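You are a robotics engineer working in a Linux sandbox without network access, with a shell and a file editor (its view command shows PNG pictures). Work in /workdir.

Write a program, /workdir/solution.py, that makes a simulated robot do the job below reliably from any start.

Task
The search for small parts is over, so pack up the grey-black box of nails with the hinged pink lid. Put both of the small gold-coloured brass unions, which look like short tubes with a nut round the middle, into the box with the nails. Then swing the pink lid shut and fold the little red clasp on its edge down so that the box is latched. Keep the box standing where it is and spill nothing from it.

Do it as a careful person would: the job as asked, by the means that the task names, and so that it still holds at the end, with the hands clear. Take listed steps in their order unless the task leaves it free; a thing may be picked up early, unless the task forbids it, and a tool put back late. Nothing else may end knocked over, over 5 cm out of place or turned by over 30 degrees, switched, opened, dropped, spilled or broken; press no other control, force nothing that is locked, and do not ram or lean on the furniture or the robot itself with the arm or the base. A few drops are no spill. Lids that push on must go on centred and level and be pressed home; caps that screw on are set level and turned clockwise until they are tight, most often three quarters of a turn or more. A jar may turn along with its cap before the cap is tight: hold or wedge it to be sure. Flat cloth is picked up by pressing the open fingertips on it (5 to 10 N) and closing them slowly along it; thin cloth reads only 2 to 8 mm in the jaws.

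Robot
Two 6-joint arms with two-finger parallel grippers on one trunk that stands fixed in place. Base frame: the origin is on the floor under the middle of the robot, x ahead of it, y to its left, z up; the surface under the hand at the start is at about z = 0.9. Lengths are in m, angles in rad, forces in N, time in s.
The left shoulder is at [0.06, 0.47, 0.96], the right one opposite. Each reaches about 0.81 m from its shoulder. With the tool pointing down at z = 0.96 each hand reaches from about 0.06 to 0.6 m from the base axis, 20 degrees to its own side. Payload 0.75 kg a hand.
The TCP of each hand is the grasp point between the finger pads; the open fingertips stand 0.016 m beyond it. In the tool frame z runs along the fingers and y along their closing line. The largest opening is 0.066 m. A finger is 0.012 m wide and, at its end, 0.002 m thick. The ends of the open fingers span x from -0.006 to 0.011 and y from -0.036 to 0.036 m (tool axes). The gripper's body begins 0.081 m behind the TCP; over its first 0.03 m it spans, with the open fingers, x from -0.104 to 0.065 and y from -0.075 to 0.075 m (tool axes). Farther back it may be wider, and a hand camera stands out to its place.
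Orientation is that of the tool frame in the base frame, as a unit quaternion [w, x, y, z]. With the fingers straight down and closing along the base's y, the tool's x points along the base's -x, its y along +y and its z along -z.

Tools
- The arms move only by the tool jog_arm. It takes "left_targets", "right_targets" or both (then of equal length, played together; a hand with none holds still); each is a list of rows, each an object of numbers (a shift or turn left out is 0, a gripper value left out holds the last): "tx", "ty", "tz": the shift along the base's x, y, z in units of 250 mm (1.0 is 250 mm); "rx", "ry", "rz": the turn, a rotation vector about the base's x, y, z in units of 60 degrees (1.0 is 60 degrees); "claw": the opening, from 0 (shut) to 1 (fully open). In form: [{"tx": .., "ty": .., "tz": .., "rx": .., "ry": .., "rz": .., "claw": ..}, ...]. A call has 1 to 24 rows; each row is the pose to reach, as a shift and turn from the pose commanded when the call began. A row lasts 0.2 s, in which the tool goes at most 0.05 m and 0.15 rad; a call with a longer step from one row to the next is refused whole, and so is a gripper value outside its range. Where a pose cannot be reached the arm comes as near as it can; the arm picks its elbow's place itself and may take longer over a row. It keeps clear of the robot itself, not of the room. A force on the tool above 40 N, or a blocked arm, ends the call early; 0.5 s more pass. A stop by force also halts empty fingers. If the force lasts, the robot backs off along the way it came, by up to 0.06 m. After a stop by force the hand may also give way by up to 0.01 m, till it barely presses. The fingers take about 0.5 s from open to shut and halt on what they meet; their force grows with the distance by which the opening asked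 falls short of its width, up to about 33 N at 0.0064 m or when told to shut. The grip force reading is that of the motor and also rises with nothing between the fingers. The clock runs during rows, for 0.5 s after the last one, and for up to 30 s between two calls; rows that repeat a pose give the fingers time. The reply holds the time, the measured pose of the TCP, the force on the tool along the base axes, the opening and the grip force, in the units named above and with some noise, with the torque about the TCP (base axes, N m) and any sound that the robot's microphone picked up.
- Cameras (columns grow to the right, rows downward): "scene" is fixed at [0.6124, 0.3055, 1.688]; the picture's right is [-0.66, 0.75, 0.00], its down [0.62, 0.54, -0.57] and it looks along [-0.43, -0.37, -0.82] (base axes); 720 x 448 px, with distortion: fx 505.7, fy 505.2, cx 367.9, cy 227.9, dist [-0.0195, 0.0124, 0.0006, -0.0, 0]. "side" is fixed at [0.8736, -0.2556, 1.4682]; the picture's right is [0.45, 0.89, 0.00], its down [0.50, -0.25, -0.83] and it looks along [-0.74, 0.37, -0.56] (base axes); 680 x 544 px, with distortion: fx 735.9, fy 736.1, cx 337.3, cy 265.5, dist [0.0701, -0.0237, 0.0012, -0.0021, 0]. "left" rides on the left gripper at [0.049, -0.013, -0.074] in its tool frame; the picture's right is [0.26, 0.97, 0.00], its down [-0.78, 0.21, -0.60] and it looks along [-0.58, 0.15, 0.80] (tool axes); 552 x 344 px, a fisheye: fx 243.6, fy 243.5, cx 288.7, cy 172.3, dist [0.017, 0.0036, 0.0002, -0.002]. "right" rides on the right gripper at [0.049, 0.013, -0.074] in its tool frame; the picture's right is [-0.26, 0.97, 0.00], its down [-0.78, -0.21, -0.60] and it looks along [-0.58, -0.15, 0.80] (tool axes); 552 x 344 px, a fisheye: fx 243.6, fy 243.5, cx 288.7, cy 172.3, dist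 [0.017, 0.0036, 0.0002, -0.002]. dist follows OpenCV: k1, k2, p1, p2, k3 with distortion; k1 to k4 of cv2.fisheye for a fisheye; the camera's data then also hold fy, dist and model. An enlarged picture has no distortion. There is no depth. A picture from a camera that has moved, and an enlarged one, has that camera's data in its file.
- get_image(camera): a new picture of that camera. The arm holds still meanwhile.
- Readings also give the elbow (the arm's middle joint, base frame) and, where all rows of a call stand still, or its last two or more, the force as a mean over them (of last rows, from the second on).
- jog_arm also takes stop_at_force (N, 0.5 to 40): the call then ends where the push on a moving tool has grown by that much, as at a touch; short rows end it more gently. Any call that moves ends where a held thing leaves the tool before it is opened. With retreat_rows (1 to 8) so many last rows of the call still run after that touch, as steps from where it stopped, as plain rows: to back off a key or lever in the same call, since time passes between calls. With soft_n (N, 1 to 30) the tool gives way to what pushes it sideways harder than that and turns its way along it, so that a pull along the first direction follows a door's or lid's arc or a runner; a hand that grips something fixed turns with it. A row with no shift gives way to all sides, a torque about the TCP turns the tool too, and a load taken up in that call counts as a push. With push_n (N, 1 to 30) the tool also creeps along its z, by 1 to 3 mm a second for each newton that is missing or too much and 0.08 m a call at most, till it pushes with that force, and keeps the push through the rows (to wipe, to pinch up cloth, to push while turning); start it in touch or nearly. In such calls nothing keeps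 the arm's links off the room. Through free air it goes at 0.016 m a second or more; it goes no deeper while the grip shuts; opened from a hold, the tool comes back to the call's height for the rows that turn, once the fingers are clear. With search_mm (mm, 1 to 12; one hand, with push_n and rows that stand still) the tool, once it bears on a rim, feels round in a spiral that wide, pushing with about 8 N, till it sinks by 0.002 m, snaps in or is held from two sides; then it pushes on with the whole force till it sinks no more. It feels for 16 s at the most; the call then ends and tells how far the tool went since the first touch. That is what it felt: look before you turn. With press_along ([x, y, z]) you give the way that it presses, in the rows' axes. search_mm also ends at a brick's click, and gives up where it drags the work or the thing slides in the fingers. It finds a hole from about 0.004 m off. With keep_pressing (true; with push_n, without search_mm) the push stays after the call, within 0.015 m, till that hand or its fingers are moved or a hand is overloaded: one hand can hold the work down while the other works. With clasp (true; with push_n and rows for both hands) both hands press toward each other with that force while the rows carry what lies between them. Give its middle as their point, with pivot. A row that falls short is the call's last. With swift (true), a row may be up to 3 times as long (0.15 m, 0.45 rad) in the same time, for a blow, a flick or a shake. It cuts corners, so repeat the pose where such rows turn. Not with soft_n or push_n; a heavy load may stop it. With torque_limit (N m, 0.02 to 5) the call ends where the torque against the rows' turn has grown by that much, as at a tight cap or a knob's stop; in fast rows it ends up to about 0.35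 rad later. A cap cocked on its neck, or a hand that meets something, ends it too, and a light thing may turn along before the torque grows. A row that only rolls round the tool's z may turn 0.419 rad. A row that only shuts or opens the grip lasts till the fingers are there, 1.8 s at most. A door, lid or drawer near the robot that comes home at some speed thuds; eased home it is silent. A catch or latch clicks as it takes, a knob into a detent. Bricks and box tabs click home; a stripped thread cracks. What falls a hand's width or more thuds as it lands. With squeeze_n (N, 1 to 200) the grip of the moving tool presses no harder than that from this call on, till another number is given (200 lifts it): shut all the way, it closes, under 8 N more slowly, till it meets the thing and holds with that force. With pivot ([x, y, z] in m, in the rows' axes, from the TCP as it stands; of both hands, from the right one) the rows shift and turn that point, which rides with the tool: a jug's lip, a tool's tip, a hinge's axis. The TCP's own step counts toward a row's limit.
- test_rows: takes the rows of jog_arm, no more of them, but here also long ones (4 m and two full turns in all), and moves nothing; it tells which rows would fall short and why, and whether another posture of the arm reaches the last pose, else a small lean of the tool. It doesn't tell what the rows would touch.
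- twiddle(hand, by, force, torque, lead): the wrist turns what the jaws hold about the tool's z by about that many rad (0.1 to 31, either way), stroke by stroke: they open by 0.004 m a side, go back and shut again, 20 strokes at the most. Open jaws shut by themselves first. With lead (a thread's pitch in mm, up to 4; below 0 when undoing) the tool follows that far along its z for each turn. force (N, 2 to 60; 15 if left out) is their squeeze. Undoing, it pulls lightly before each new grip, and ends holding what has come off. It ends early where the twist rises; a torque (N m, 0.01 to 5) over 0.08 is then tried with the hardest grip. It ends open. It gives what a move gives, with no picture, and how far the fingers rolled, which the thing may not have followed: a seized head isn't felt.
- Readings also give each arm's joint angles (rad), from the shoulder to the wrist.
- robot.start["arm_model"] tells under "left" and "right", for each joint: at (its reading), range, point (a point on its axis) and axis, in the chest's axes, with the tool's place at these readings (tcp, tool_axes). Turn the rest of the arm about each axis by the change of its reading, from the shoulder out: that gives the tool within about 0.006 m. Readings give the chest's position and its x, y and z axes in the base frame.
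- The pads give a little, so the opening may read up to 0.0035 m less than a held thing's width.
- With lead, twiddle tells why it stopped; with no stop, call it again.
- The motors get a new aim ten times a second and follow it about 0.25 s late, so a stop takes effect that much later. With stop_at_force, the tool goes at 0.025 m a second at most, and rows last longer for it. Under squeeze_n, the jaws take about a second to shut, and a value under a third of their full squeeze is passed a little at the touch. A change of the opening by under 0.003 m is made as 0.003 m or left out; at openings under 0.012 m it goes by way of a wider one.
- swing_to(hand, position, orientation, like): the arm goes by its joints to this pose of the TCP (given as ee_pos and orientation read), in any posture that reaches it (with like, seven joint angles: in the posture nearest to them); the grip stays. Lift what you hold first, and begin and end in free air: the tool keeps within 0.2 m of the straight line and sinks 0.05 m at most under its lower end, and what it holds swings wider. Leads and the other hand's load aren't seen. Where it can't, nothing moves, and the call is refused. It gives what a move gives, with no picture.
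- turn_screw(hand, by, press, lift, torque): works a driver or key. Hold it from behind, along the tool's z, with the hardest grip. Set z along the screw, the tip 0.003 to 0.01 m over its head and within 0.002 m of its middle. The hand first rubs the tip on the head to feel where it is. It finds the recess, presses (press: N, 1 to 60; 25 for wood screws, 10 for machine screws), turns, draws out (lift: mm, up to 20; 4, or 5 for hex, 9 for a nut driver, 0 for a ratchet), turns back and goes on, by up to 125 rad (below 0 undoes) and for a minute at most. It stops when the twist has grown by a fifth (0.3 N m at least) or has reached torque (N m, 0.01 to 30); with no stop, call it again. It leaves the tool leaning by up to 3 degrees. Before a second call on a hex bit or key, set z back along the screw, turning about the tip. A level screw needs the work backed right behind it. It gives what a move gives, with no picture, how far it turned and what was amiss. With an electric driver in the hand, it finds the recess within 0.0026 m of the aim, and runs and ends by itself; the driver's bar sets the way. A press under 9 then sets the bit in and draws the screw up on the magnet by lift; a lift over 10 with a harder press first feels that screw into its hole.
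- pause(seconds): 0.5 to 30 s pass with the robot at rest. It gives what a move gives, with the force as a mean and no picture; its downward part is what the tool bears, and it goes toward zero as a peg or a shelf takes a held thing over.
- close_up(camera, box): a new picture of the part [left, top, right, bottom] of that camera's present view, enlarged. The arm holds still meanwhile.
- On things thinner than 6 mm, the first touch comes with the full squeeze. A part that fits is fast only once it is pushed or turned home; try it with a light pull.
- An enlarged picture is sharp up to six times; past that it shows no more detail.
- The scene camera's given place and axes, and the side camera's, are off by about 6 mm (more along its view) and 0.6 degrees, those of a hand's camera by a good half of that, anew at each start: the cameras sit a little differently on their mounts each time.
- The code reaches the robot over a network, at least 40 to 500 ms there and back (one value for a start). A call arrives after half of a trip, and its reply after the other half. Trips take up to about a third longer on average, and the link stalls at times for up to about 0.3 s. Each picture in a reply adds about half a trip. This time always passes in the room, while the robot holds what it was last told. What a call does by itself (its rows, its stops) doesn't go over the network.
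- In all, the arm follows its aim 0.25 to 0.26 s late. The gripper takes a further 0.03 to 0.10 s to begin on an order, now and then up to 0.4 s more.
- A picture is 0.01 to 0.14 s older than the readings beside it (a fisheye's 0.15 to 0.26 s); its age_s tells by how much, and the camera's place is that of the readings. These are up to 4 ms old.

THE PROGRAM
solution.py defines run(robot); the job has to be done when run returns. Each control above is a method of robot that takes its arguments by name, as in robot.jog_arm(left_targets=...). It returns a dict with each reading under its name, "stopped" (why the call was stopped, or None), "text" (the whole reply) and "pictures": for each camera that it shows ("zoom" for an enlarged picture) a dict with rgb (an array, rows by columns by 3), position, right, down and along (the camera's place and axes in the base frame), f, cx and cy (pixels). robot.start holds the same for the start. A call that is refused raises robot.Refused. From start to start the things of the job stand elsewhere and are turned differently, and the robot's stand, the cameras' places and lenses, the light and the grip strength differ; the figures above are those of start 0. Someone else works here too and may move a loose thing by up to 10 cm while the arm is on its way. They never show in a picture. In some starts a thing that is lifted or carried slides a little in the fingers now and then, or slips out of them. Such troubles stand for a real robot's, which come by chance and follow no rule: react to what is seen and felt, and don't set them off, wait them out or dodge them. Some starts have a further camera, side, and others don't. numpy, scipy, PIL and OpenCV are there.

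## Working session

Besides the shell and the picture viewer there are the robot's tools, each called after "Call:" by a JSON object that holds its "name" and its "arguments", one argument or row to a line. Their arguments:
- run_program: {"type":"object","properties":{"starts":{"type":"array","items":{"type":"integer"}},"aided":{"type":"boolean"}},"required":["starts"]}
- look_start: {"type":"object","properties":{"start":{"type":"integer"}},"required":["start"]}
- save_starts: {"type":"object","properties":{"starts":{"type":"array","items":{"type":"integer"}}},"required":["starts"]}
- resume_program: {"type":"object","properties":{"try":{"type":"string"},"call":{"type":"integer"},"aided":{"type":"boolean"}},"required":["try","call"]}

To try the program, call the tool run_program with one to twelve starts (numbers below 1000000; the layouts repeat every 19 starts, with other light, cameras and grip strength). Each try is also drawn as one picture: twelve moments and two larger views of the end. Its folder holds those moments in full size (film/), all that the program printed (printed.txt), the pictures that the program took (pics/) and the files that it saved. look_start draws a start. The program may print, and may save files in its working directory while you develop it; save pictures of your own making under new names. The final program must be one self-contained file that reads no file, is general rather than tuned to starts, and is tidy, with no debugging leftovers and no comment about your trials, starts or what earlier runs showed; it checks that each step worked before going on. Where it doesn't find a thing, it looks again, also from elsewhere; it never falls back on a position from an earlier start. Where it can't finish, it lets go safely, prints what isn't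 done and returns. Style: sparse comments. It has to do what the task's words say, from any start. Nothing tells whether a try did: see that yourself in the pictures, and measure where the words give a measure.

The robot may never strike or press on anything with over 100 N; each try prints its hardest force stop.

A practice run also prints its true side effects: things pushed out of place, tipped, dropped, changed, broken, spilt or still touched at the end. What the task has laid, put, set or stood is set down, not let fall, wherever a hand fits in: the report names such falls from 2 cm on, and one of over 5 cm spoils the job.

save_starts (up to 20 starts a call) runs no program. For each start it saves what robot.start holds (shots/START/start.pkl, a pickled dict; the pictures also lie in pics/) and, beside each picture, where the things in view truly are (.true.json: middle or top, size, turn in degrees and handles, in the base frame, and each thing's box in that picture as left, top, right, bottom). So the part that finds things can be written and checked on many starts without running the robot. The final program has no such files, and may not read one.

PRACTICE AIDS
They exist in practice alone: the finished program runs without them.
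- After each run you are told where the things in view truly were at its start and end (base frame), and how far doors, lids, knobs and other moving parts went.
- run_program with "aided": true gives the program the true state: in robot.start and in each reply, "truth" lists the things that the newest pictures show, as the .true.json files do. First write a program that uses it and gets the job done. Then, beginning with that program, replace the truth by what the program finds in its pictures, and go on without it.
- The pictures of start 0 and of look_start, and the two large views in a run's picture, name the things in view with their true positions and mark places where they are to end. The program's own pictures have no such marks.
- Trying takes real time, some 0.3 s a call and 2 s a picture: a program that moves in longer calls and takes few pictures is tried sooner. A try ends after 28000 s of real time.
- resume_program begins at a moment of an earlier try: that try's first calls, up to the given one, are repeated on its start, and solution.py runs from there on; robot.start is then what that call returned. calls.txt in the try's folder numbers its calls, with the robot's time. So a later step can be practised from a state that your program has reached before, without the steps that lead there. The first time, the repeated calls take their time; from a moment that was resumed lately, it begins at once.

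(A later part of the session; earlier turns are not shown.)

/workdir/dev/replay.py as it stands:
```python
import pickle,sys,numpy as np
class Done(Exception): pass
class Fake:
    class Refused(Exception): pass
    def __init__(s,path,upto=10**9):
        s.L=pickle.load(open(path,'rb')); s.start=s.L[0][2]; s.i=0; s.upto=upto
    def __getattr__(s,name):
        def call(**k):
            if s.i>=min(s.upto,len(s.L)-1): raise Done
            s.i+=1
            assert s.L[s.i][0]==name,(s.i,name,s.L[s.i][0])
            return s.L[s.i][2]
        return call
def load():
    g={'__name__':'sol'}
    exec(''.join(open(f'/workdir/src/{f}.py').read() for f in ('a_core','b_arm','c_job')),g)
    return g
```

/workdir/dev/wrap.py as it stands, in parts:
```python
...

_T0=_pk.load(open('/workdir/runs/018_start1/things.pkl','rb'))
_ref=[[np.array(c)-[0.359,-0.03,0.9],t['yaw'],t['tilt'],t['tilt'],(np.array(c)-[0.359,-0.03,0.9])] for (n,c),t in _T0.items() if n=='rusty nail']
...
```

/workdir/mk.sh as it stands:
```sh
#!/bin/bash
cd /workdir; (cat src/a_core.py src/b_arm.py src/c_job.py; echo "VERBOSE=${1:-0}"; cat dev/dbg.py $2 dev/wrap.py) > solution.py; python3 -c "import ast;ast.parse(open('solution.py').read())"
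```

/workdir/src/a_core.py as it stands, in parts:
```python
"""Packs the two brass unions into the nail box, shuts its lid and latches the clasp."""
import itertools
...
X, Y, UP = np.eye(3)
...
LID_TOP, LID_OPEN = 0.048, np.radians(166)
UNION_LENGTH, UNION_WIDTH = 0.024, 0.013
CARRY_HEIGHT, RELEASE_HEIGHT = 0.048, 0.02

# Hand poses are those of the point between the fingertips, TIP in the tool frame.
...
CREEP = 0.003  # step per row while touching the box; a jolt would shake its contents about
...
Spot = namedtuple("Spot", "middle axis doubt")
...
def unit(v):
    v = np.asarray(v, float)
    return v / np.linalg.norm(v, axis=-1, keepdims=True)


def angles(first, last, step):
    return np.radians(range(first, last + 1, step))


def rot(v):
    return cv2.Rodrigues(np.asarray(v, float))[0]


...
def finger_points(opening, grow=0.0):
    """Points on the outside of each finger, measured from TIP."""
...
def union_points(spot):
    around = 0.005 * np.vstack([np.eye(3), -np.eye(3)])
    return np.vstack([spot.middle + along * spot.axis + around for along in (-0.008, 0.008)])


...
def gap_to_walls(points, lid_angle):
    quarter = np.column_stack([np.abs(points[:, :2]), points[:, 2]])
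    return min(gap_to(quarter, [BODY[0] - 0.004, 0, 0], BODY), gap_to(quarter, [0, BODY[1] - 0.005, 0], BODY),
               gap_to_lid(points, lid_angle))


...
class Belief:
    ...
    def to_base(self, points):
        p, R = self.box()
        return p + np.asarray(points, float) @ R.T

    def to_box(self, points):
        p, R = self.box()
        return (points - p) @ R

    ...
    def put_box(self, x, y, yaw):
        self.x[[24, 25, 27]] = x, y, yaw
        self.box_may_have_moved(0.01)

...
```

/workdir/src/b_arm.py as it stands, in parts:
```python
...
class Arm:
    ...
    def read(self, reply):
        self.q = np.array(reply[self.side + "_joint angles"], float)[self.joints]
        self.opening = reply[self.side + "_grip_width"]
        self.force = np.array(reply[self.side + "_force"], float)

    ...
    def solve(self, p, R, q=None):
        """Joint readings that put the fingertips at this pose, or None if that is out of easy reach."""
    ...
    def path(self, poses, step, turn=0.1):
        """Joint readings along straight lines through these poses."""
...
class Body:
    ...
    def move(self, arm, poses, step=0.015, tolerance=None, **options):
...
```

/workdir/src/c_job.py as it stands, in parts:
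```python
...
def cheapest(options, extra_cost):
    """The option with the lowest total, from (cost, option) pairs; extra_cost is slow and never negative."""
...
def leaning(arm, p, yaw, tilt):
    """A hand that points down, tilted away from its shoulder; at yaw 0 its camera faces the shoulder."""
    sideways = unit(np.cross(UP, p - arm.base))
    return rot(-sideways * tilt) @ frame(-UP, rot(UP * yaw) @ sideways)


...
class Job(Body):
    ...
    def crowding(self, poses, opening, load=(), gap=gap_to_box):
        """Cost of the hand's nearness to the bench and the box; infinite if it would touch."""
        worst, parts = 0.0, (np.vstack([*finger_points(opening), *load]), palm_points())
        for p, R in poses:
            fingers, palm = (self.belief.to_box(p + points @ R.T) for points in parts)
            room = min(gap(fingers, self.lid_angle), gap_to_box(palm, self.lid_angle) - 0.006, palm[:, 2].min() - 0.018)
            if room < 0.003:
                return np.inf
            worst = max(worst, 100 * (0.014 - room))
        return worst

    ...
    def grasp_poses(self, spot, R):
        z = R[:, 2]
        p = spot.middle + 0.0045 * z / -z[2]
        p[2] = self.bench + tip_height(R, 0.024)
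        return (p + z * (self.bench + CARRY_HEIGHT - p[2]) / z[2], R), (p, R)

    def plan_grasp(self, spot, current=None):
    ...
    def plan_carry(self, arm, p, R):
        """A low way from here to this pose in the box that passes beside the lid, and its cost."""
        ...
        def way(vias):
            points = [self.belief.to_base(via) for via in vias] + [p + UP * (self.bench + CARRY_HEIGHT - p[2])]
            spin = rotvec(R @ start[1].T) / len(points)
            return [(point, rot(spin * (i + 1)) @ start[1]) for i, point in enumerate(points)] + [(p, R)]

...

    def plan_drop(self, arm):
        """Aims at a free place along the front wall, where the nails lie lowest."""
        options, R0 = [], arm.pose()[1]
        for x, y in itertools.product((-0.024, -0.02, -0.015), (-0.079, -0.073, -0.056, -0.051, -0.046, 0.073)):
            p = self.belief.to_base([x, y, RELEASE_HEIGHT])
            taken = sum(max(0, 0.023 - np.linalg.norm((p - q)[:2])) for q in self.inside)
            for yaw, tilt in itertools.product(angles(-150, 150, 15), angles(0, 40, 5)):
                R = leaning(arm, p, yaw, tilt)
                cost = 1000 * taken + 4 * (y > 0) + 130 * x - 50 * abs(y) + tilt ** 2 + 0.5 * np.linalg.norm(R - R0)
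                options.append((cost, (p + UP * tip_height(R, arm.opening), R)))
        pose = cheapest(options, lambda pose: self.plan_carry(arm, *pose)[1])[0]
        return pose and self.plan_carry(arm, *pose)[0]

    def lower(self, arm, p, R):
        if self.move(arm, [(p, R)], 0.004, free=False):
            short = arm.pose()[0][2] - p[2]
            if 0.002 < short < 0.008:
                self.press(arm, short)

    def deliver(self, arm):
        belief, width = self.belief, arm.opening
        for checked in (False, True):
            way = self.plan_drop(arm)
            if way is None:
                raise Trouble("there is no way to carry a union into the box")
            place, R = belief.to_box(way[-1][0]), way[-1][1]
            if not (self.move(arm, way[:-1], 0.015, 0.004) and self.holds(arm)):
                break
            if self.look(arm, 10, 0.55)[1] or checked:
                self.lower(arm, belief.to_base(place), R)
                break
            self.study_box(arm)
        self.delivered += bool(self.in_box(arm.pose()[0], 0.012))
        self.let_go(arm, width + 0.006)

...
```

```bash
cd /workdir && python3 - <<'E'
import re
s=open('src/c_job.py').read()
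old=s[s.index('    def plan_drop(self, arm):'):s.index('    def deliver(self, arm):')]
new='''    def plan_drop(self, arm):
        """Chooses a free place and the pose that leaves the union the shortest fall there."""
        options, R0 = [], arm.pose()[1]
        points = np.vstack([*finger_points(arm.opening + 0.006), self.load])
        for (x, y, risk), inset in itertools.product(PLACES, (0, 0.002, 0.004, 0.006, 0.009)):
            p = self.belief.to_base([x + inset, y, RELEASE_HEIGHT])
            taken = sum(max(0, 0.022 - np.linalg.norm((p - q)[:2])) for q in self.inside)
            for yaw, tilt in itertools.product(angles(-150, 150, 15), angles(0, 40, 5)):
                R = leaning(arm, p, yaw, tilt)
                shift = -R @ self.load.mean(0) * [1, 1, 0] - UP * (points @ R[2]).min()
                cost = risk + 1000 * taken + 200 * (inset + shift[2]) + tilt ** 2 + 0.3 * np.linalg.norm(R - R0)
                options.append((cost, (p + shift, R)))
        pose = cheapest(options, lambda pose: self.plan_carry(arm, *pose)[1])[0]
        return pose and self.plan_carry(arm, *pose)[0]

    def lower(self, arm, p, R):
        """Goes down in ever shorter stages, each making up for the error of the last, unless it meets something."""
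        for height in (0.026, 0.013, 0.005, 0):
            goal = p + height * UP
            if arm.pose()[0][2] > goal[2] + 0.001:
                if not self.move(arm, [(goal, R)], CREEP) or arm.pose()[0][2] > goal[2] + 0.012 * (height > 0.02) + 0.005:
                    return

'''
s=s.replace(old,new)
open('src/c_job.py','w').write(s)
s=open('src/a_core.py').read()
s=s.replace('CARRY_HEIGHT, RELEASE_HEIGHT = 0.048, 0.02\n','''CARRY_HEIGHT, RELEASE_HEIGHT = 0.048, 0.0125
# Places for the unions, where the nails lie lowest: x, y and how easily the nails there are upset.
PLACES = [(-0.026, -0.036, 0), (-0.026, -0.077, 0), (-0.026, -0.058, 0.5), (-0.026, 0.03, 6)]
''')
open('src/a_core.py','w').write(s)
E
cat > dev/plandrop.py <<'E'
# offline: plan_drop for all layouts with true poses
import sys; sys.path.insert(0,'dev')
from replay import *
import json,glob,time
g=load(); globals().update(g)
if len(sys.argv)>1: exec(sys.argv[1],g)
class R0:
    Refused=Exception
    def __init__(s,st): s.start=st
for n in range(209,228):
    st=pickle.load(open(f'shots/{n}/start.pkl','rb')); T=json.load(open(glob.glob(f'shots/{n}/pics/*scene*.true.json')[0])); T=T['things'] if isinstance(T,dict) else T
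    b=[t for t in T if t['name']=='nail box'][0]; job=Job(R0(st)); job.belief.put_box(*b['centre'][:2],0); out=f"{n%19} {b['centre'][0]:.2f},{b['centre'][1]:.2f}"
    us=sorted([t for t in T if 'union' in t['name']],key=lambda u:-u['centre'][1])
    for u in us:
        a=np.radians(u['yaw']); spot=Spot(np.array([*u['centre'][:2],0.906]),np.array([np.cos(a),np.sin(a),0]),0)
        arm,R,op=job.plan_grasp(spot); hover,low=job.grasp_poses(spot,R); job.load=(union_points(spot)-low[0])@R
        arm.q=arm.solve(*hover); arm.opening=0.011 if op<0.036 else 0.022
        t=time.time(); way=job.plan_drop(arm); t=time.time()-t
        if way is None: out+=' NONE'; continue
        p,Q=way[-1]; L=job.belief.to_box(p+job.load@Q.T); c=L.mean(0); ax=unit(L[6:].mean(0)-L[:6].mean(0))
        room=gap_to_walls(job.belief.to_box(p+np.vstack([*finger_points(arm.opening+.006),job.load])@Q.T),LID_OPEN)
        out+=f" | {arm.side[0]} pick{np.degrees(np.arccos(-R[2,2])):.0f} op{op*1e3:.0f} U{(c*1e3).round().astype(int).tolist()} yaw{np.degrees(np.arctan2(ax[1],ax[0]))%180:.0f} dip{np.degrees(np.arcsin(abs(ax[2]))):.0f} t{np.degrees(np.arccos(-Q[2,2])):.0f} room{room*1e3:.0f} {t:.1f}s".replace(', ',',')
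        job.inside.append(job.belief.to_base(c))
    print(out,flush=True)
E
time python3 dev/plandrop.py
```

```text
0 0.36,-0.03 | l pick0 op35 U[-24,-36,23] yaw180 dip12 t25 room3 3.6s | r pick0 op35 U[-24,-58,18] yaw9 dip0 t0 room4 1.3s
1 0.36,-0.03 | l pick5 op35 U[-24,-36,22] yaw1 dip17 t25 room3 3.6s | r pick0 op35 U[-24,-58,18] yaw174 dip0 t0 room4 1.1s
2 0.36,-0.03 | l pick15 op35 U[-24,-36,22] yaw6 dip26 t25 room3 3.0s | r pick0 op35 U[-24,-58,18] yaw9 dip0 t0 room4 1.4s
3 0.36,-0.03 | l pick10 op35 U[-24,-36,22] yaw176 dip3 t25 room3 3.5s | r pick0 op35 U[-24,-58,18] yaw9 dip0 t0 room4 1.2s
4 0.41,-0.08 | l pick0 op35 U[-22,-36,24] yaw170 dip24 t35 room3 2.6s | r pick0 op35 U[-24,-58,18] yaw1 dip0 t0 room4 1.1s
5 0.36,-0.03 | l pick0 op35 U[-24,-36,23] yaw180 dip12 t25 room3 3.4s | r pick0 op35 U[-24,-58,18] yaw9 dip0 t0 room4 1.4s
6 0.36,-0.03 | l pick0 op35 U[-24,-36,23] yaw180 dip12 t25 room3 3.8s | r pick10 op35 U[-24,-58,19] yaw10 dip6 t5 room4 1.2s
7 0.36,-0.03 | l pick7 op35 U[-24,-36,21] yaw180 dip12 t25 room3 3.4s | r pick0 op35 U[-24,-58,18] yaw9 dip0 t0 room4 1.3s
8 0.36,-0.08 | l pick0 op35 U[-20,-36,24] yaw166 dip24 t35 room5 3.6s | r pick0 op35 U[-24,-58,18] yaw5 dip0 t0 room4 1.4s
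9 0.36,-0.03 | l pick0 op35 U[-24,-36,23] yaw180 dip12 t25 room3 3.4s | r pick5 op35 U[-24,-58,18] yaw174 dip5 t0 room5 1.5s
10 0.41,-0.08 | l pick35 op35 U[-22,-36,22] yaw144 dip3 t35 room4 3.3s | r pick0 op35 U[-24,-58,18] yaw1 dip0 t0 room5 1.1s
11 0.36,-0.03 | l pick0 op35 U[-24,-36,23] yaw180 dip12 t25 room3 3.4s | r pick0 op35 U[-24,-58,18] yaw9 dip0 t0 room4 1.6s
12 0.36,-0.08 | l pick10 op35 U[-20,-36,23] yaw162 dip15 t35 room5 3.6s | r pick5 op35 U[-24,-58,18] yaw5 dip5 t0 room4 1.6s
13 0.36,-0.03 | l pick0 op35 U[-24,-36,23] yaw180 dip12 t25 room3 3.2s | r pick0 op35 U[-24,-58,18] yaw9 dip0 t0 room4 1.2s
14 0.36,-0.03 | l pick0 op35 U[-24,-36,23] yaw180 dip12 t25 room3 3.2s | r pick0 op35 U[-24,-58,18] yaw9 dip0 t0 room4 1.2s
15 0.36,-0.03 | l pick15 op35 U[-24,-36,22] yaw174 dip2 t25 room3 3.1s | r pick40 op35 U[-26,-58,21] yaw9 dip40 t0 room5 3.2s
16 0.41,-0.08 | l pick15 op35 U[-20,-36,23] yaw163 dip10 t35 room4 2.5s | r pick0 op35 U[-24,-58,18] yaw1 dip0 t0 room5 1.1s
17 0.36,-0.03 | l pick0 op35 U[-24,-36,23] yaw180 dip12 t25 room3 4.0s | r pick0 op35 U[-24,-58,18] yaw9 dip0 t0 room4 1.4s
18 0.41,-0.08 | l pick35 op35 U[-22,-36,22] yaw155 dip8 t35 room4 2.9s | r pick0 op35 U[-24,-58,18] yaw1 dip0 t0 room4 1.1s
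real	1m39.910s
user	1m36.430s
sys	0m0.780s
```

```bash
cd /workdir && python3 - <<'E'
s=open('src/c_job.py').read()
s=s.replace("worst = max(worst, 100 * (0.014 - room))","worst = max(worst, np.interp(room, [0.003, 0.005, 0.014], [2.3, 0.9, 0]))")
s=s.replace('''            goal = p + height * UP
            if arm.pose()[0][2] > goal[2] + 0.001:
                if not self.move(arm, [(goal, R)], CREEP) or arm.pose()[0][2] > goal[2] + 0.012 * (height > 0.02) + 0.005:
                    return
''','''            goal = p + height * UP
            if arm.pose()[0][2] > goal[2] + 0.001:
                if not self.move(arm, [(goal, R)], CREEP) or arm.pose()[0][2] > goal[2] + 0.004 + 0.4 * height:
                    return
''')
open('src/c_job.py','w').write(s)
s=open('src/a_core.py').read()
s=s.replace("PLACES = [(-0.026, -0.036, 0), (-0.026, -0.077, 0), (-0.026, -0.058, 0.5), (-0.026, 0.03, 6)]","PLACES = [(-0.026, -0.035, 0), (-0.026, -0.072, 0), (-0.026, -0.058, 0.5), (-0.026, 0.03, 6)]")
open('src/a_core.py','w').write(s)

s=open('dev/wrap.py').read()
old=s[s.index("_T0=_pk.load"):]
new='''_ref=[[r[1]/1e3,r[2],r[3],r[3],r[1]/1e3,r[2]] for r in _pk.load(open('/workdir/dev/heap.pkl','rb')) if r[0]=='rusty nail']
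def _nails(i,T):
    b=[t for t in T if t['name']=='nail box']
    if not b: return
    b=b[0]; R=rot(UP*np.radians(b['yaw']+90)); out=[]; used=set()
    for t in T:
        if t['name']!='rusty nail': continue
        p=(np.array(t['centre'])-[*b['centre'][:2],0.9])@R; yaw=t['yaw']-b['yaw']-90
        d=lambda r:np.linalg.norm((r[0]-p)*[1,1,2])+3e-4*abs((r[1]-yaw+180)%360-180)
        r=min(_ref,key=d)
        if d(r)>0.012: continue
        r[0],r[1]=p,yaw
        if r[2]<20 and (abs(t["tilt"]-r[3])>8 or abs(yaw-r[5])>3.5):
            out.append(f"{(r[4]*1e3).round().astype(int).tolist()} t{r[2]}>{t['tilt']} dy{yaw-r[5]:.0f}".replace(', ',',')); r[3]=t['tilt']; r[5]=yaw
    if out: print('   N',i,' '.join(out))
'''
open('dev/wrap.py','w').write(s.replace(old,new))
E
cat > dev/o_C.py <<'E'
PLACES=[(-0.026,-0.035,0),(-0.026,-0.072,-2),(-0.026,-0.058,3),(-0.026,0.03,6)]
E
cat > dev/o_A.py <<'E'
PLACES=[(-0.026,-0.035,0),(-0.026,-0.072,3),(-0.026,-0.059,-1),(-0.026,0.03,6)]
E
./mk.sh -1 dev/o_C.py; for n in 114 118 124 129 130 132; do echo $n $((n%19)); done
```

```text
114 0
118 4
124 10
129 15
130 16
132 18
```

Call:
{"name": "run_program", "arguments": {
  "starts": [114,118,124,127,130,132],
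  "aided": true
}}

```text
start 114: the program ran to its end; ended at 231 s after 112 calls; force stops 0; side effects: none; picture: runs/050_start114/film.png
truly, at the start (base frame, m): brass union middle [0.422, 0.201, 0.906], turned 118.0 degrees; nail box middle [0.359, -0.03, 0.917], turned -90.0 degrees; brass union middle [0.323, -0.183, 0.906], turned 96.0 degrees; nail box lid middle [0.454, -0.03, 0.935], turned to 166.0 degrees (shut 0.0, open 166.0); nail box clasp middle [0.507, -0.03, 0.953], turned to 60.0 degrees (shut 0.0, open 60.0); rusty nail middle [0.339, 0.034, 0.914], turned -65.0 degrees; rusty nail middle [0.343, 0.025, 0.917], turned -128.0 degrees; rusty nail middle [0.359, 0.033, 0.916], turned 45.0 degrees; rusty nail middle [0.328, 0.032, 0.906], turned -88.0 degrees; rusty nail middle [0.338, 0.03, 0.909], turned -124.0 degrees; rusty nail middle [0.352, 0.029, 0.913], turned 120.0 degrees; rusty nail middle [0.349, 0.029, 0.91], turned 67.0 degrees; rusty nail middle [0.339, 0.03, 0.906], turned 93.0 degrees; rusty nail middle [0.366, 0.027, 0.913], turned -77.0 degrees; rusty nail middle [0.348, 0.027, 0.906], turned -85.0 degrees; rusty nail middle [0.358, 0.029, 0.909], turned -106.0 degrees
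truly, at the end (base frame, m): brass union middle [0.336, -0.104, 0.915], turned 177.0 degrees; nail box middle [0.363, -0.031, 0.917], turned -91.0 degrees; brass union middle [0.337, -0.064, 0.914], turned 8.0 degrees; nail box lid middle [0.364, -0.031, 0.946], turned to -0.0 degrees (shut 0.0, open 166.0); nail box clasp middle [0.317, -0.03, 0.933], turned to -0.0 degrees (shut 0.0, open 60.0); vice jaw middle [0.234, -0.65, 0.97], slid to 0.0 (shut 0.0, open 0.08); vice screw bar middle [0.16, -0.65, 0.946], turned to 0.0 degrees (shut 0.0, open 200.0); rusty nail middle [0.36, -0.099, 0.913], turned 111.0 degrees; rusty nail middle [0.347, -0.097, 0.91], turned -114.0 degrees; rusty nail middle [0.345, -0.094, 0.906], turned 90.0 degrees; rusty nail middle [0.377, -0.097, 0.912], turned 96.0 degrees; rusty nail middle [0.336, -0.093, 0.906], turned -88.0 degrees; rusty nail middle [0.366, -0.092, 0.912], turned -69.0 degrees; rusty nail middle [0.388, -0.099, 0.911], turned -123.0 degrees; rusty nail middle [0.358, -0.088, 0.909], turned 73.0 degrees; rusty nail middle [0.363, -0.092, 0.909], turned -106.0 degrees
truly, parts that move: nail box lid turns from 0 (shut) to 166 (open) degrees: 166 at the start, -0 to 166 on the way, -0 at the end; nail box clasp turns from 0 (shut) to 60 (open) degrees: 60 at the start, -0 to 60 on the way, -0 at the end; vice jaw slides from 0 (shut) to 80 (open) mm: 0 at the start, 0 to 0 on the way, 0 at the end; vice screw bar turns from 0 (shut) to 200 (open) degrees: 0 at the start, 0 to 0 on the way, 0 at the end
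[39] let_go r w0.013 at [-22.2 -34.3  12.5] tilt 0 [([63, 231, 6], 118), ([-19, -35, 20], 11)] -> [([64, 231, 6], 118), ([-25, -34, 14], 7)]
[42] count_inside [array([-28. , -32.8,  18. ])]
   N 43 [-1,-65,13] t4>2 dy-6
[67] let_go l w0.013 at [-21.8 -73.9  22.1] tilt 25 [([-21, -71, 28], 178), ([-25, -34, 14], 7)] -> [([-25, -73, 15], 177), ([-25, -34, 14], 7)]
[70] count_inside [array([-23.5, -30.7,  18. ]), array([-24.1, -68.3,  18. ])]
   >> 81 ['heard: thud']
   N 88 [-19,3,10] t12>14 dy4 [-1,6,16] t18>95 dy4
   N 91 [-14,-5,9] t8>2 dy14
   N 92 [-14,-5,9] t8>14 dy-11 [-14,-5,9] t8>2 dy11
   N 93 [-14,-5,9] t8>14 dy-11 [-14,-5,9] t8>2 dy11
   N 94 [-14,-5,9] t8>14 dy-11 [-14,-5,9] t8>2 dy11
   N 95 [-1,6,16] t18>104 dy1
   N 96 [-14,-5,9] t8>14 dy-12 [-14,-5,9] t8>2 dy11
   N 98 [-14,-5,9] t8>15 dy-11 [-5,-3,12] t4>3 dy4 [-1,6,16] t18>69 dy1 [-14,-5,9] t8>2 dy11
   N 99 [-14,-5,9] t8>15 dy-11 [-14,-5,9] t8>2 dy11
   N 100 [-14,-5,9] t8>15 dy-9 [-9,-2,9] t3>2 dy4 [-14,-5,9] t8>2 dy10
   N 101 [-14,-5,9] t8>15 dy-10 [-14,-5,9] t8>2 dy10
   N 102 [-14,-5,9] t8>15 dy-11 [-14,-5,9] t8>2 dy10
   N 103 [-14,-5,9] t8>15 dy-10 [-14,-5,9] t8>2 dy10
   N 104 [-14,-5,9] t8>15 dy-10 [-14,-5,9] t8>2 dy10
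   >> 104 ['heard: click']
   N 105 [-14,-5,9] t8>15 dy-10 [-14,-5,9] t8>2 dy10
   N 106 [-19,3,10] t12>28 dy13 [-14,-5,9] t8>45 dy-5 [-14,-5,9] t8>2 dy6
   N 107 [-14,-5,9] t8>45 dy-6 [-14,-5,9] t8>2 dy6
   N 108 [-14,-5,9] t8>45 dy-6 [-14,-5,9] t8>2 dy6
   N 109 [-14,-5,9] t8>45 dy-6 [-14,-5,9] t8>2 dy6
   N 110 [-14,-5,9] t8>45 dy-6 [-14,-5,9] t8>2 dy6
   N 111 [-14,-5,9] t8>45 dy-6 [-14,-5,9] t8>2 dy6
[111] clasp_angle 1
Both unions are in the box, and the box is shut and latched.

start 118: the program ran to its end; ended at 263 s after 112 calls; force stops 0; side effects: none; picture: runs/050_start118/film.png
truly, at the start (base frame, m): brass union middle [0.434, 0.201, 0.906], turned -63.0 degrees; nail box middle [0.409, -0.08, 0.917], turned -90.0 degrees; brass union middle [0.403, -0.255, 0.906], turned -116.0 degrees; nail box lid middle [0.504, -0.08, 0.935], turned to 166.0 degrees (shut 0.0, open 166.0); nail box clasp middle [0.557, -0.08, 0.953], turned to 60.0 degrees (shut 0.0, open 60.0); rusty nail middle [0.382, -0.143, 0.906], turned -87.0 degrees; rusty nail middle [0.393, -0.146, 0.91], turned -120.0 degrees; rusty nail middle [0.387, -0.129, 0.91], turned -128.0 degrees; rusty nail middle [0.391, -0.144, 0.906], turned 91.0 degrees; rusty nail middle [0.407, -0.145, 0.913], turned 116.0 degrees; rusty nail middle [0.405, -0.136, 0.909], turned 67.0 degrees; rusty nail middle [0.397, -0.136, 0.906], turned -82.0 degrees; rusty nail middle [0.414, -0.142, 0.913], turned -69.0 degrees; rusty nail middle [0.402, -0.14, 0.906], turned -84.0 degrees; rusty nail middle [0.411, -0.141, 0.91], turned -104.0 degrees; rusty nail middle [0.425, -0.145, 0.912], turned 96.0 degrees
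truly, at the end (base frame, m): brass union middle [0.39, -0.116, 0.914], turned -19.0 degrees; nail box middle [0.411, -0.081, 0.917], turned -92.0 degrees; brass union middle [0.383, -0.153, 0.914], turned -177.0 degrees; nail box lid middle [0.412, -0.081, 0.946], turned to -0.0 degrees (shut 0.0, open 166.0); nail box clasp middle [0.365, -0.08, 0.933], turned to -0.0 degrees (shut 0.0, open 60.0); vice jaw middle [0.285, -0.7, 0.97], slid to 0.0 (shut 0.0, open 0.08); rusty nail middle [0.408, -0.147, 0.912], turned 116.0 degrees; rusty nail middle [0.384, -0.144, 0.906], turned -88.0 degrees; rusty nail middle [0.426, -0.147, 0.912], turned 95.0 degrees; rusty nail middle [0.415, -0.143, 0.912], turned -69.0 degrees; vice screw bar middle [0.21, -0.7, 0.946], turned to 0.0 degrees (shut 0.0, open 200.0); rusty nail middle [0.407, -0.137, 0.909], turned 67.0 degrees; rusty nail middle [0.412, -0.142, 0.909], turned -108.0 degrees; rusty nail middle [0.392, -0.13, 0.91], turned -144.0 degrees; rusty nail middle [0.437, -0.15, 0.912], turned -121.0 degrees; rusty nail middle [0.434, -0.143, 0.91], turned -118.0 degrees
truly, parts that move: nail box lid turns from 0 (shut) to 166 (open) degrees: 166 at the start, -0 to 166 on the way, -0 at the end; nail box clasp turns from 0 (shut) to 60 (open) degrees: 60 at the start, -0 to 60 on the way, -0 at the end; vice jaw slides from 0 (shut) to 80 (open) mm: 0 at the start, 0 to 0 on the way, 0 at the end; vice screw bar turns from 0 (shut) to 200 (open) degrees: 0 at the start, 0 to 0 on the way, 0 at the end
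[39] let_go r w0.0131 at [-23.7 -72.7  12.7] tilt 0 [([25, 281, 6], 117), ([-22, -73, 20], 0)] -> [([25, 281, 6], 117), ([-26, -72, 15], 2)]
[42] count_inside [array([-32.6, -70.1,  18. ])]
[67] let_go l w0.0131 at [-20.  -38.2  23.5] tilt 35 [([-20, -33, 30], 170), ([-26, -72, 15], 2)] -> [([-21, -37, 14], 161), ([-26, -72, 15], 3)]
[70] count_inside [array([-24.1, -33. ,  18. ]), array([-24.7, -68.9,  18. ])]
   >> 82 ['heard: thud']
   N 89 [-1,6,16] t18>74 dy2
   N 97 [-14,-5,9] t8>2 dy14
   N 98 [-19,3,10] t12>13 dy4 [-14,-5,9] t8>11 dy-12 [-9,-2,9] t3>2 dy4 [-1,6,16] t18>47 dy3 [-14,-5,9] t8>2 dy12
   N 99 [-14,-5,9] t8>11 dy-12 [-14,-5,9] t8>2 dy12
   N 100 [-14,-5,9] t8>11 dy-12
   N 103 [-5,-3,12] t4>2 dy4
   >> 104 ['heard: click']
   N 106 [-17,-3,13] t6>6 dy5 [-19,3,10] t12>17 dy4 [-14,-5,9] t8>12 dy5 [-14,-5,9] t8>2 dy7
   N 107 [-14,-5,9] t8>11 dy-7 [-14,-5,9] t8>2 dy7
   N 108 [-14,-5,9] t8>11 dy-7 [-14,-5,9] t8>2 dy7
   N 109 [-14,-5,9] t8>11 dy-7 [-14,-5,9] t8>2 dy7
   N 110 [-14,-5,9] t8>11 dy-7 [-14,-5,9] t8>2 dy7
   N 111 [-14,-5,9] t8>11 dy-7 [-14,-5,9] t8>2 dy7
[111] clasp_angle 0
Both unions are in the box, and the box is shut and latched.

start 124: the program ran to its end; ended at 261 s after 111 calls; force stops 0; side effects: none; picture: runs/050_start124/film.png
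truly, at the start (base frame, m): brass union middle [0.556, 0.176, 0.906], turned 77.0 degrees; nail box middle [0.409, -0.08, 0.917], turned -90.0 degrees; brass union middle [0.463, -0.251, 0.906], turned 51.0 degrees; nail box lid middle [0.504, -0.08, 0.935], turned to 166.0 degrees (shut 0.0, open 166.0); nail box clasp middle [0.557, -0.08, 0.953], turned to 60.0 degrees (shut 0.0, open 60.0); rusty nail middle [0.382, -0.143, 0.906], turned -87.0 degrees; rusty nail middle [0.393, -0.146, 0.91], turned -120.0 degrees; rusty nail middle [0.391, -0.144, 0.906], turned 91.0 degrees; rusty nail middle [0.387, -0.129, 0.91], turned -128.0 degrees; rusty nail middle [0.407, -0.145, 0.913], turned 116.0 degrees; rusty nail middle [0.405, -0.136, 0.909], turned 67.0 degrees; rusty nail middle [0.397, -0.136, 0.906], turned -82.0 degrees; rusty nail middle [0.402, -0.14, 0.906], turned -84.0 degrees; rusty nail middle [0.414, -0.142, 0.913], turned -69.0 degrees; rusty nail middle [0.411, -0.141, 0.91], turned -104.0 degrees; rusty nail middle [0.425, -0.145, 0.912], turned 96.0 degrees
truly, at the end (base frame, m): brass union middle [0.395, -0.119, 0.915], turned 178.0 degrees; nail box middle [0.413, -0.082, 0.917], turned -92.0 degrees; brass union middle [0.386, -0.154, 0.915], turned 7.0 degrees; nail box lid middle [0.414, -0.082, 0.946], turned to -0.0 degrees (shut 0.0, open 166.0); nail box clasp middle [0.367, -0.08, 0.933], turned to -0.0 degrees (shut 0.0, open 60.0); vice jaw middle [0.285, -0.7, 0.97], slid to 0.0 (shut 0.0, open 0.08); rusty nail middle [0.396, -0.147, 0.91], turned -118.0 degrees; rusty nail middle [0.385, -0.144, 0.906], turned -82.0 degrees; rusty nail middle [0.395, -0.145, 0.906], turned 90.0 degrees; rusty nail middle [0.41,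 -0.147, 0.912], turned 113.0 degrees; vice screw bar middle [0.21, -0.7, 0.946], turned to 0.0 degrees (shut 0.0, open 200.0); rusty nail middle [0.427, -0.147, 0.912], turned 96.0 degrees; rusty nail middle [0.417, -0.143, 0.913], turned -73.0 degrees; rusty nail middle [0.404, -0.142, 0.906], turned -86.0 degrees; rusty nail middle [0.408, -0.137, 0.909], turned 67.0 degrees; rusty nail middle [0.413, -0.142, 0.909], turned -108.0 degrees
truly, parts that move: nail box lid turns from 0 (shut) to 166 (open) degrees: 166 at the start, -0 to 166 on the way, -0 at the end; nail box clasp turns from 0 (shut) to 60 (open) degrees: 60 at the start, -0 to 60 on the way, -0 at the end; vice jaw slides from 0 (shut) to 80 (open) mm: 0 at the start, 0 to 0 on the way, 0 at the end; vice screw bar turns from 0 (shut) to 200 (open) degrees: 0 at the start, 0 to 0 on the way, 0 at the end
[39] let_go r w0.0113 at [-24.  -71.7  13.6] tilt 0 [([147, 256, 6], 77), ([-22, -73, 19], 178)] -> [([148, 256, 6], 77), ([-25, -73, 15], 8)]
[42] count_inside [array([-24.7, -72.1,  18. ])]
[68] let_go l w0.0128 at [-18.7 -36.6  24. ] tilt 35 [([-12, -38, 27], 156), ([-25, -73, 15], 8)] -> [([-16, -39, 15], 178), ([-25, -73, 15], 8)]
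[71] count_inside [array([-24.7, -65.8,  18. ]), array([-22.8, -31.8,  18. ])]
   >> 81 ['heard: thud']
   N 87 [-26,-63,6] t2>2 dy6
   N 88 [-1,6,16] t18>65 dy2
   N 97 [-1,6,16] t18>52 dy2 [21,-2,16] t12>12 dy-7
   >> 103 ['heard: click']
   N 104 [-19,3,10] t12>17 dy4
   N 105 [-17,-3,13] t6>9 dy4 [-19,3,10] t12>26 dy13 [-5,-3,12] t4>4 dy5 [-14,-5,9] t8>45 dy9
[110] clasp_angle 1
Both unions are in the box, and the box is shut and latched.

start 127: the program ran to its end; ended at 230 s after 118 calls; force stops 0; side effects: none; picture: runs/050_start127/film.png
truly, at the start (base frame, m): brass union middle [0.43, 0.174, 0.906], turned 4.0 degrees; nail box middle [0.359, -0.03, 0.917], turned -90.0 degrees; brass union middle [0.335, -0.252, 0.906], turned -120.0 degrees; nail box lid middle [0.454, -0.03, 0.935], turned to 166.0 degrees (shut 0.0, open 166.0); nail box clasp middle [0.507, -0.03, 0.953], turned to 60.0 degrees (shut 0.0, open 60.0); rusty nail middle [0.337, -0.079, 0.91], turned -128.0 degrees; rusty nail middle [0.332, -0.093, 0.906], turned -87.0 degrees; rusty nail middle [0.343, -0.096, 0.91], turned -120.0 degrees; rusty nail middle [0.341, -0.094, 0.906], turned 91.0 degrees; rusty nail middle [0.357, -0.095, 0.913], turned 116.0 degrees; rusty nail middle [0.339, 0.034, 0.914], turned -65.0 degrees; rusty nail middle [0.355, -0.086, 0.909], turned 67.0 degrees; rusty nail middle [0.347, -0.086, 0.906], turned -82.0 degrees; rusty nail middle [0.364, -0.092, 0.913], turned -69.0 degrees; rusty nail middle [0.352, -0.09, 0.906], turned -84.0 degrees; rusty nail middle [0.343, 0.025, 0.917], turned -128.0 degrees
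truly, at the end (base frame, m): brass union middle [0.335, -0.101, 0.916], turned -4.0 degrees; nail box middle [0.363, -0.031, 0.917], turned -92.0 degrees; brass union middle [0.336, -0.066, 0.913], turned 177.0 degrees; nail box lid middle [0.364, -0.031, 0.946], turned to -0.0 degrees (shut 0.0, open 166.0); nail box clasp middle [0.316, -0.029, 0.933], turned to -0.0 degrees (shut 0.0, open 60.0); vice jaw middle [0.235, -0.65, 0.97], slid to 0.0 (shut 0.0, open 0.08); vice screw bar middle [0.16, -0.65, 0.946], turned to 0.0 degrees (shut 0.0, open 200.0); rusty nail middle [0.358, -0.097, 0.912], turned 122.0 degrees; rusty nail middle [0.344, -0.097, 0.909], turned -126.0 degrees; rusty nail middle [0.344, -0.094, 0.906], turned 90.0 degrees; rusty nail middle [0.335, -0.094, 0.906], turned -88.0 degrees; rusty nail middle [0.377, -0.097, 0.912], turned 95.0 degrees; rusty nail middle [0.367, -0.093, 0.912], turned -70.0 degrees; rusty nail middle [0.388, -0.099, 0.912], turned -122.0 degrees; rusty nail middle [0.364, -0.092, 0.909], turned -107.0 degrees; rusty nail middle [0.358, -0.087, 0.909], turned 68.0 degrees
truly, parts that move: nail box lid turns from 0 (shut) to 166 (open) degrees: 166 at the start, -0 to 166 on the way, -0 at the end; nail box clasp turns from 0 (shut) to 60 (open) degrees: 60 at the start, -0 to 60 on the way, -0 at the end; vice jaw slides from 0 (shut) to 80 (open) mm: 0 at the start, 0 to 0 on the way, 0 at the end; vice screw bar turns from 0 (shut) to 200 (open) degrees: 0 at the start, 0 to 0 on the way, 0 at the end
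   N 40 [-1,-65,13] t4>3 dy7
[41] let_go l w0.0116 at [-20.7 -74.2  16.6] tilt 25 [([-21, -71, 23], 179), ([-24, -222, 6], 60)] -> [([-25, -71, 16], 176), ([-24, -222, 6], 60)]
[44] count_inside [array([-25.2, -69. ,  18. ])]
[70] let_go r w0.0133 at [-23.1 -35.1  14.5] tilt 0 [([-25, -71, 16], 176), ([-20, -36, 21], 9)] -> [([-25, -71, 16], 176), ([-27, -36, 14], 178)]
[73] count_inside [array([-22.3, -69.5,  18. ]), array([-24.9, -35.3,  18. ])]
   >> 88 ['heard: thud']
   >> 110 ['heard: click']
   N 112 [-19,3,10] t12>15 dy4 [-5,-3,12] t4>4 dy4 [-1,6,16] t18>13 dy4
[117] clasp_angle 6
Both unions are in the box, and the box is shut and latched.

start 130: the program ran to its end; ended at 252 s after 107 calls; force stops 0; side effects: none; picture: runs/050_start130/film.png
truly, at the start (base frame, m): brass union middle [0.445, 0.083, 0.906], turned -167.0 degrees; nail box middle [0.408, -0.08, 0.917], turned -90.0 degrees; brass union middle [0.453, -0.233, 0.906], turned -126.0 degrees; nail box lid middle [0.504, -0.08, 0.935], turned to 166.0 degrees (shut 0.0, open 166.0); nail box clasp middle [0.557, -0.08, 0.953], turned to 60.0 degrees (shut 0.0, open 60.0); rusty nail middle [0.382, -0.143, 0.906], turned -87.0 degrees; rusty nail middle [0.393, -0.146, 0.91], turned -120.0 degrees; rusty nail middle [0.391, -0.144, 0.906], turned 91.0 degrees; rusty nail middle [0.389, -0.016, 0.914], turned -65.0 degrees; rusty nail middle [0.387, -0.129, 0.91], turned -128.0 degrees; rusty nail middle [0.407, -0.145, 0.913], turned 116.0 degrees; rusty nail middle [0.378, -0.018, 0.906], turned -88.0 degrees; rusty nail middle [0.393, -0.025, 0.917], turned -128.0 degrees; rusty nail middle [0.397, -0.136, 0.906], turned -82.0 degrees; rusty nail middle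 [0.405, -0.136, 0.909], turned 67.0 degrees; rusty nail middle [0.388, -0.02, 0.909], turned -124.0 degrees
truly, at the end (base frame, m): brass union middle [0.39, -0.12, 0.914], turned 147.0 degrees; nail box middle [0.415, -0.083, 0.917], turned -92.0 degrees; brass union middle [0.389, -0.156, 0.917], turned 177.0 degrees; nail box lid middle [0.416, -0.083, 0.946], turned to -0.0 degrees (shut 0.0, open 166.0); nail box clasp middle [0.368, -0.082, 0.933], turned to -0.0 degrees (shut 0.0, open 60.0); vice jaw middle [0.284, -0.7, 0.97], slid to 0.0 (shut 0.0, open 0.08); rusty nail middle [0.384, -0.146, 0.906], turned -88.0 degrees; rusty nail middle [0.395, -0.148, 0.909], turned -122.0 degrees; rusty nail middle [0.394, -0.146, 0.906], turned 89.0 degrees; rusty nail middle [0.411, -0.15, 0.912], turned 111.0 degrees; vice screw bar middle [0.21, -0.7, 0.946], turned to 0.0 degrees (shut 0.0, open 200.0); rusty nail middle [0.427, -0.149, 0.912], turned 95.0 degrees; rusty nail middle [0.416, -0.144, 0.912], turned -70.0 degrees; rusty nail middle [0.414, -0.145, 0.906], turned 93.0 degrees; rusty nail middle [0.408, -0.139, 0.909], turned 68.0 degrees; rusty nail middle [0.404, -0.143, 0.906], turned -86.0 degrees
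truly, parts that move: nail box lid turns from 0 (shut) to 166 (open) degrees: 166 at the start, -0 to 166 on the way, -0 at the end; nail box clasp turns from 0 (shut) to 60 (open) degrees: 60 at the start, -0 to 60 on the way, -0 at the end; vice jaw slides from 0 (shut) to 80 (open) mm: 0 at the start, 0 to 0 on the way, 0 at the end; vice screw bar turns from 0 (shut) to 200 (open) degrees: 0 at the start, 0 to 0 on the way, 0 at the end
[39] let_go l w0.013 at [-19.1 -37.1  18.7] tilt 35 [([-17, -36, 26], 163), ([45, -153, 6], 54)] -> [([-20, -39, 15], 150), ([45, -153, 6], 54)]
[42] count_inside [array([-23.4, -36. ,  18. ])]
[65] let_go r w0.013 at [-24.3 -73.   12.6] tilt 0 [([-20, -39, 15], 150), ([-21, -74, 19], 179)] -> [([-20, -39, 15], 150), ([-21, -74, 17], 179)]
[68] count_inside [array([-21.3, -72.7,  18. ]), array([-22.3, -38.8,  18. ])]
   >> 79 ['heard: thud']
   N 86 [-17,-3,13] t6>4 dy4
   N 92 [-1,6,16] t18>14 dy5
   N 93 [-5,-3,12] t4>2 dy4 [-9,-2,9] t3>2 dy4
   N 95 [-19,3,10] t12>20 dy4
   >> 99 ['heard: click']
   N 101 [-19,3,10] t12>25 dy12 [-14,-5,9] t8>45 dy8 [-14,-5,9] t8>2 dy6
   N 102 [-14,-5,9] t8>45 dy-6 [-14,-5,9] t8>2 dy6
   N 103 [-14,-5,9] t8>45 dy-6 [-14,-5,9] t8>2 dy6
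[106] clasp_angle 6
Both unions are in the box, and the box is shut and latched.

start 132: the program ran to its end; ended at 224 s after 106 calls; force stops 0; side effects: none; picture: runs/050_start132/film.png
truly, at the start (base frame, m): brass union middle [0.543, 0.136, 0.906], turned 24.0 degrees; nail box middle [0.409, -0.08, 0.917], turned -90.0 degrees; brass union middle [0.441, -0.314, 0.906], turned -34.0 degrees; nail box lid middle [0.504, -0.08, 0.935], turned to 166.0 degrees (shut 0.0, open 166.0); nail box clasp middle [0.557, -0.08, 0.953], turned to 60.0 degrees (shut 0.0, open 60.0); rusty nail middle [0.382, -0.143, 0.906], turned -87.0 degrees; rusty nail middle [0.387, -0.129, 0.91], turned -128.0 degrees; rusty nail middle [0.393, -0.146, 0.91], turned -120.0 degrees; rusty nail middle [0.391, -0.144, 0.906], turned 91.0 degrees; rusty nail middle [0.407, -0.145, 0.913], turned 116.0 degrees; rusty nail middle [0.405, -0.136, 0.909], turned 67.0 degrees; rusty nail middle [0.414, -0.142, 0.913], turned -69.0 degrees; rusty nail middle [0.397, -0.136, 0.906], turned -82.0 degrees; rusty nail middle [0.402, -0.14, 0.906], turned -84.0 degrees; rusty nail middle [0.411, -0.141, 0.91], turned -104.0 degrees; rusty nail middle [0.392, -0.083, 0.913], turned 101.0 degrees
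truly, at the end (base frame, m): brass union middle [0.391, -0.118, 0.914], turned -27.0 degrees; nail box middle [0.413, -0.082, 0.917], turned -92.0 degrees; brass union middle [0.385, -0.153, 0.914], turned 7.0 degrees; nail box lid middle [0.414, -0.082, 0.946], turned to -0.0 degrees (shut 0.0, open 166.0); nail box clasp middle [0.366, -0.08, 0.933], turned to -0.0 degrees (shut 0.0, open 60.0); vice jaw middle [0.285, -0.7, 0.97], slid to 0.0 (shut 0.0, open 0.08); rusty nail middle [0.408, -0.149, 0.912], turned 119.0 degrees; rusty nail middle [0.399, -0.148, 0.91], turned -114.0 degrees; rusty nail middle [0.385, -0.145, 0.906], turned -86.0 degrees; rusty nail middle [0.394, -0.145, 0.906], turned 90.0 degrees; vice screw bar middle [0.21, -0.7, 0.946], turned to 0.0 degrees (shut 0.0, open 200.0); rusty nail middle [0.427, -0.148, 0.912], turned 95.0 degrees; rusty nail middle [0.418, -0.144, 0.912], turned -72.0 degrees; rusty nail middle [0.404, -0.142, 0.906], turned -87.0 degrees; rusty nail middle [0.409, -0.138, 0.909], turned 67.0 degrees; rusty nail middle [0.414, -0.143, 0.91], turned -108.0 degrees
truly, parts that move: nail box lid turns from 0 (shut) to 166 (open) degrees: 166 at the start, -0 to 166 on the way, -0 at the end; nail box clasp turns from 0 (shut) to 60 (open) degrees: 60 at the start, -0 to 60 on the way, -0 at the end; vice jaw slides from 0 (shut) to 80 (open) mm: 0 at the start, 0 to 0 on the way, 0 at the end; vice screw bar turns from 0 (shut) to 200 (open) degrees: 0 at the start, 0 to 0 on the way, 0 at the end
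[38] let_go r w0.013 at [-25.1 -71.2  13. ] tilt 0 [([134, 216, 6], 24), ([-23, -72, 20], 179)] -> [([135, 216, 6], 24), ([-25, -72, 14], 7)]
[41] count_inside [array([-25.3, -71.4,  18. ])]
   N 65 [-17,-3,13] t6>2 dy5 [-14,-5,9] t8>18 dy2 [-14,-5,9] t8>2 dy11
   N 66 [-14,-5,9] t8>17 dy-11 [-14,-5,9] t8>2 dy12
[66] let_go l w0.013 at [-18.  -37.1  19.5] tilt 35 [([-14, -36, 23], 154), ([-25, -72, 14], 7)] -> [([-20, -38, 14], 154), ([-25, -72, 14], 7)]
[69] count_inside [array([-24.5, -34.9,  18. ]), array([-27.1, -68.1,  18. ])]
   >> 80 ['heard: thud']
   N 86 [-1,-65,13] t4>3 dy5 [-26,-63,6] t2>2 dy4
   N 87 [-1,6,16] t18>17 dy5 [-9,-2,9] t3>2 dy4 [-14,-5,9] t8>2 dy-8
   N 90 [-14,-5,9] t8>2 dy8
   N 91 [-14,-5,9] t8>2 dy-8 [-14,-5,9] t8>2 dy8
   N 92 [-14,-5,9] t8>2 dy-8 [-14,-5,9] t8>2 dy8
   N 93 [-14,-5,9] t8>2 dy-8 [-5,-3,12] t4>5 dy4 [-14,-5,9] t8>2 dy8
   N 94 [-14,-5,9] t8>2 dy-9 [-14,-5,9] t8>2 dy8
   N 95 [-14,-5,9] t8>2 dy-8 [-14,-5,9] t8>2 dy8
   N 96 [-19,3,10] t12>13 dy4 [-14,-5,9] t8>2 dy-7 [-14,-5,9] t8>2 dy7
   N 97 [-14,-5,9] t8>2 dy-7 [-14,-5,9] t8>2 dy7
   N 98 [-14,-5,9] t8>2 dy-7 [-14,-5,9] t8>2 dy7
   >> 98 ['heard: click']
   N 99 [-14,-5,9] t8>2 dy-7 [-14,-5,9] t8>2 dy7
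   N 100 [-17,-3,13] t6>2 dy4 [-14,-5,9] t8>2 dy-4 [-1,6,16] t18>33 dy5 [-14,-5,9] t8>2 dy5
   N 101 [-14,-5,9] t8>2 dy-5 [-14,-5,9] t8>2 dy5
   N 102 [-14,-5,9] t8>2 dy-5 [-14,-5,9] t8>2 dy5
   N 103 [-14,-5,9] t8>2 dy-5
[105] clasp_angle 0
Both unions are in the box, and the box is shut and latched.
```

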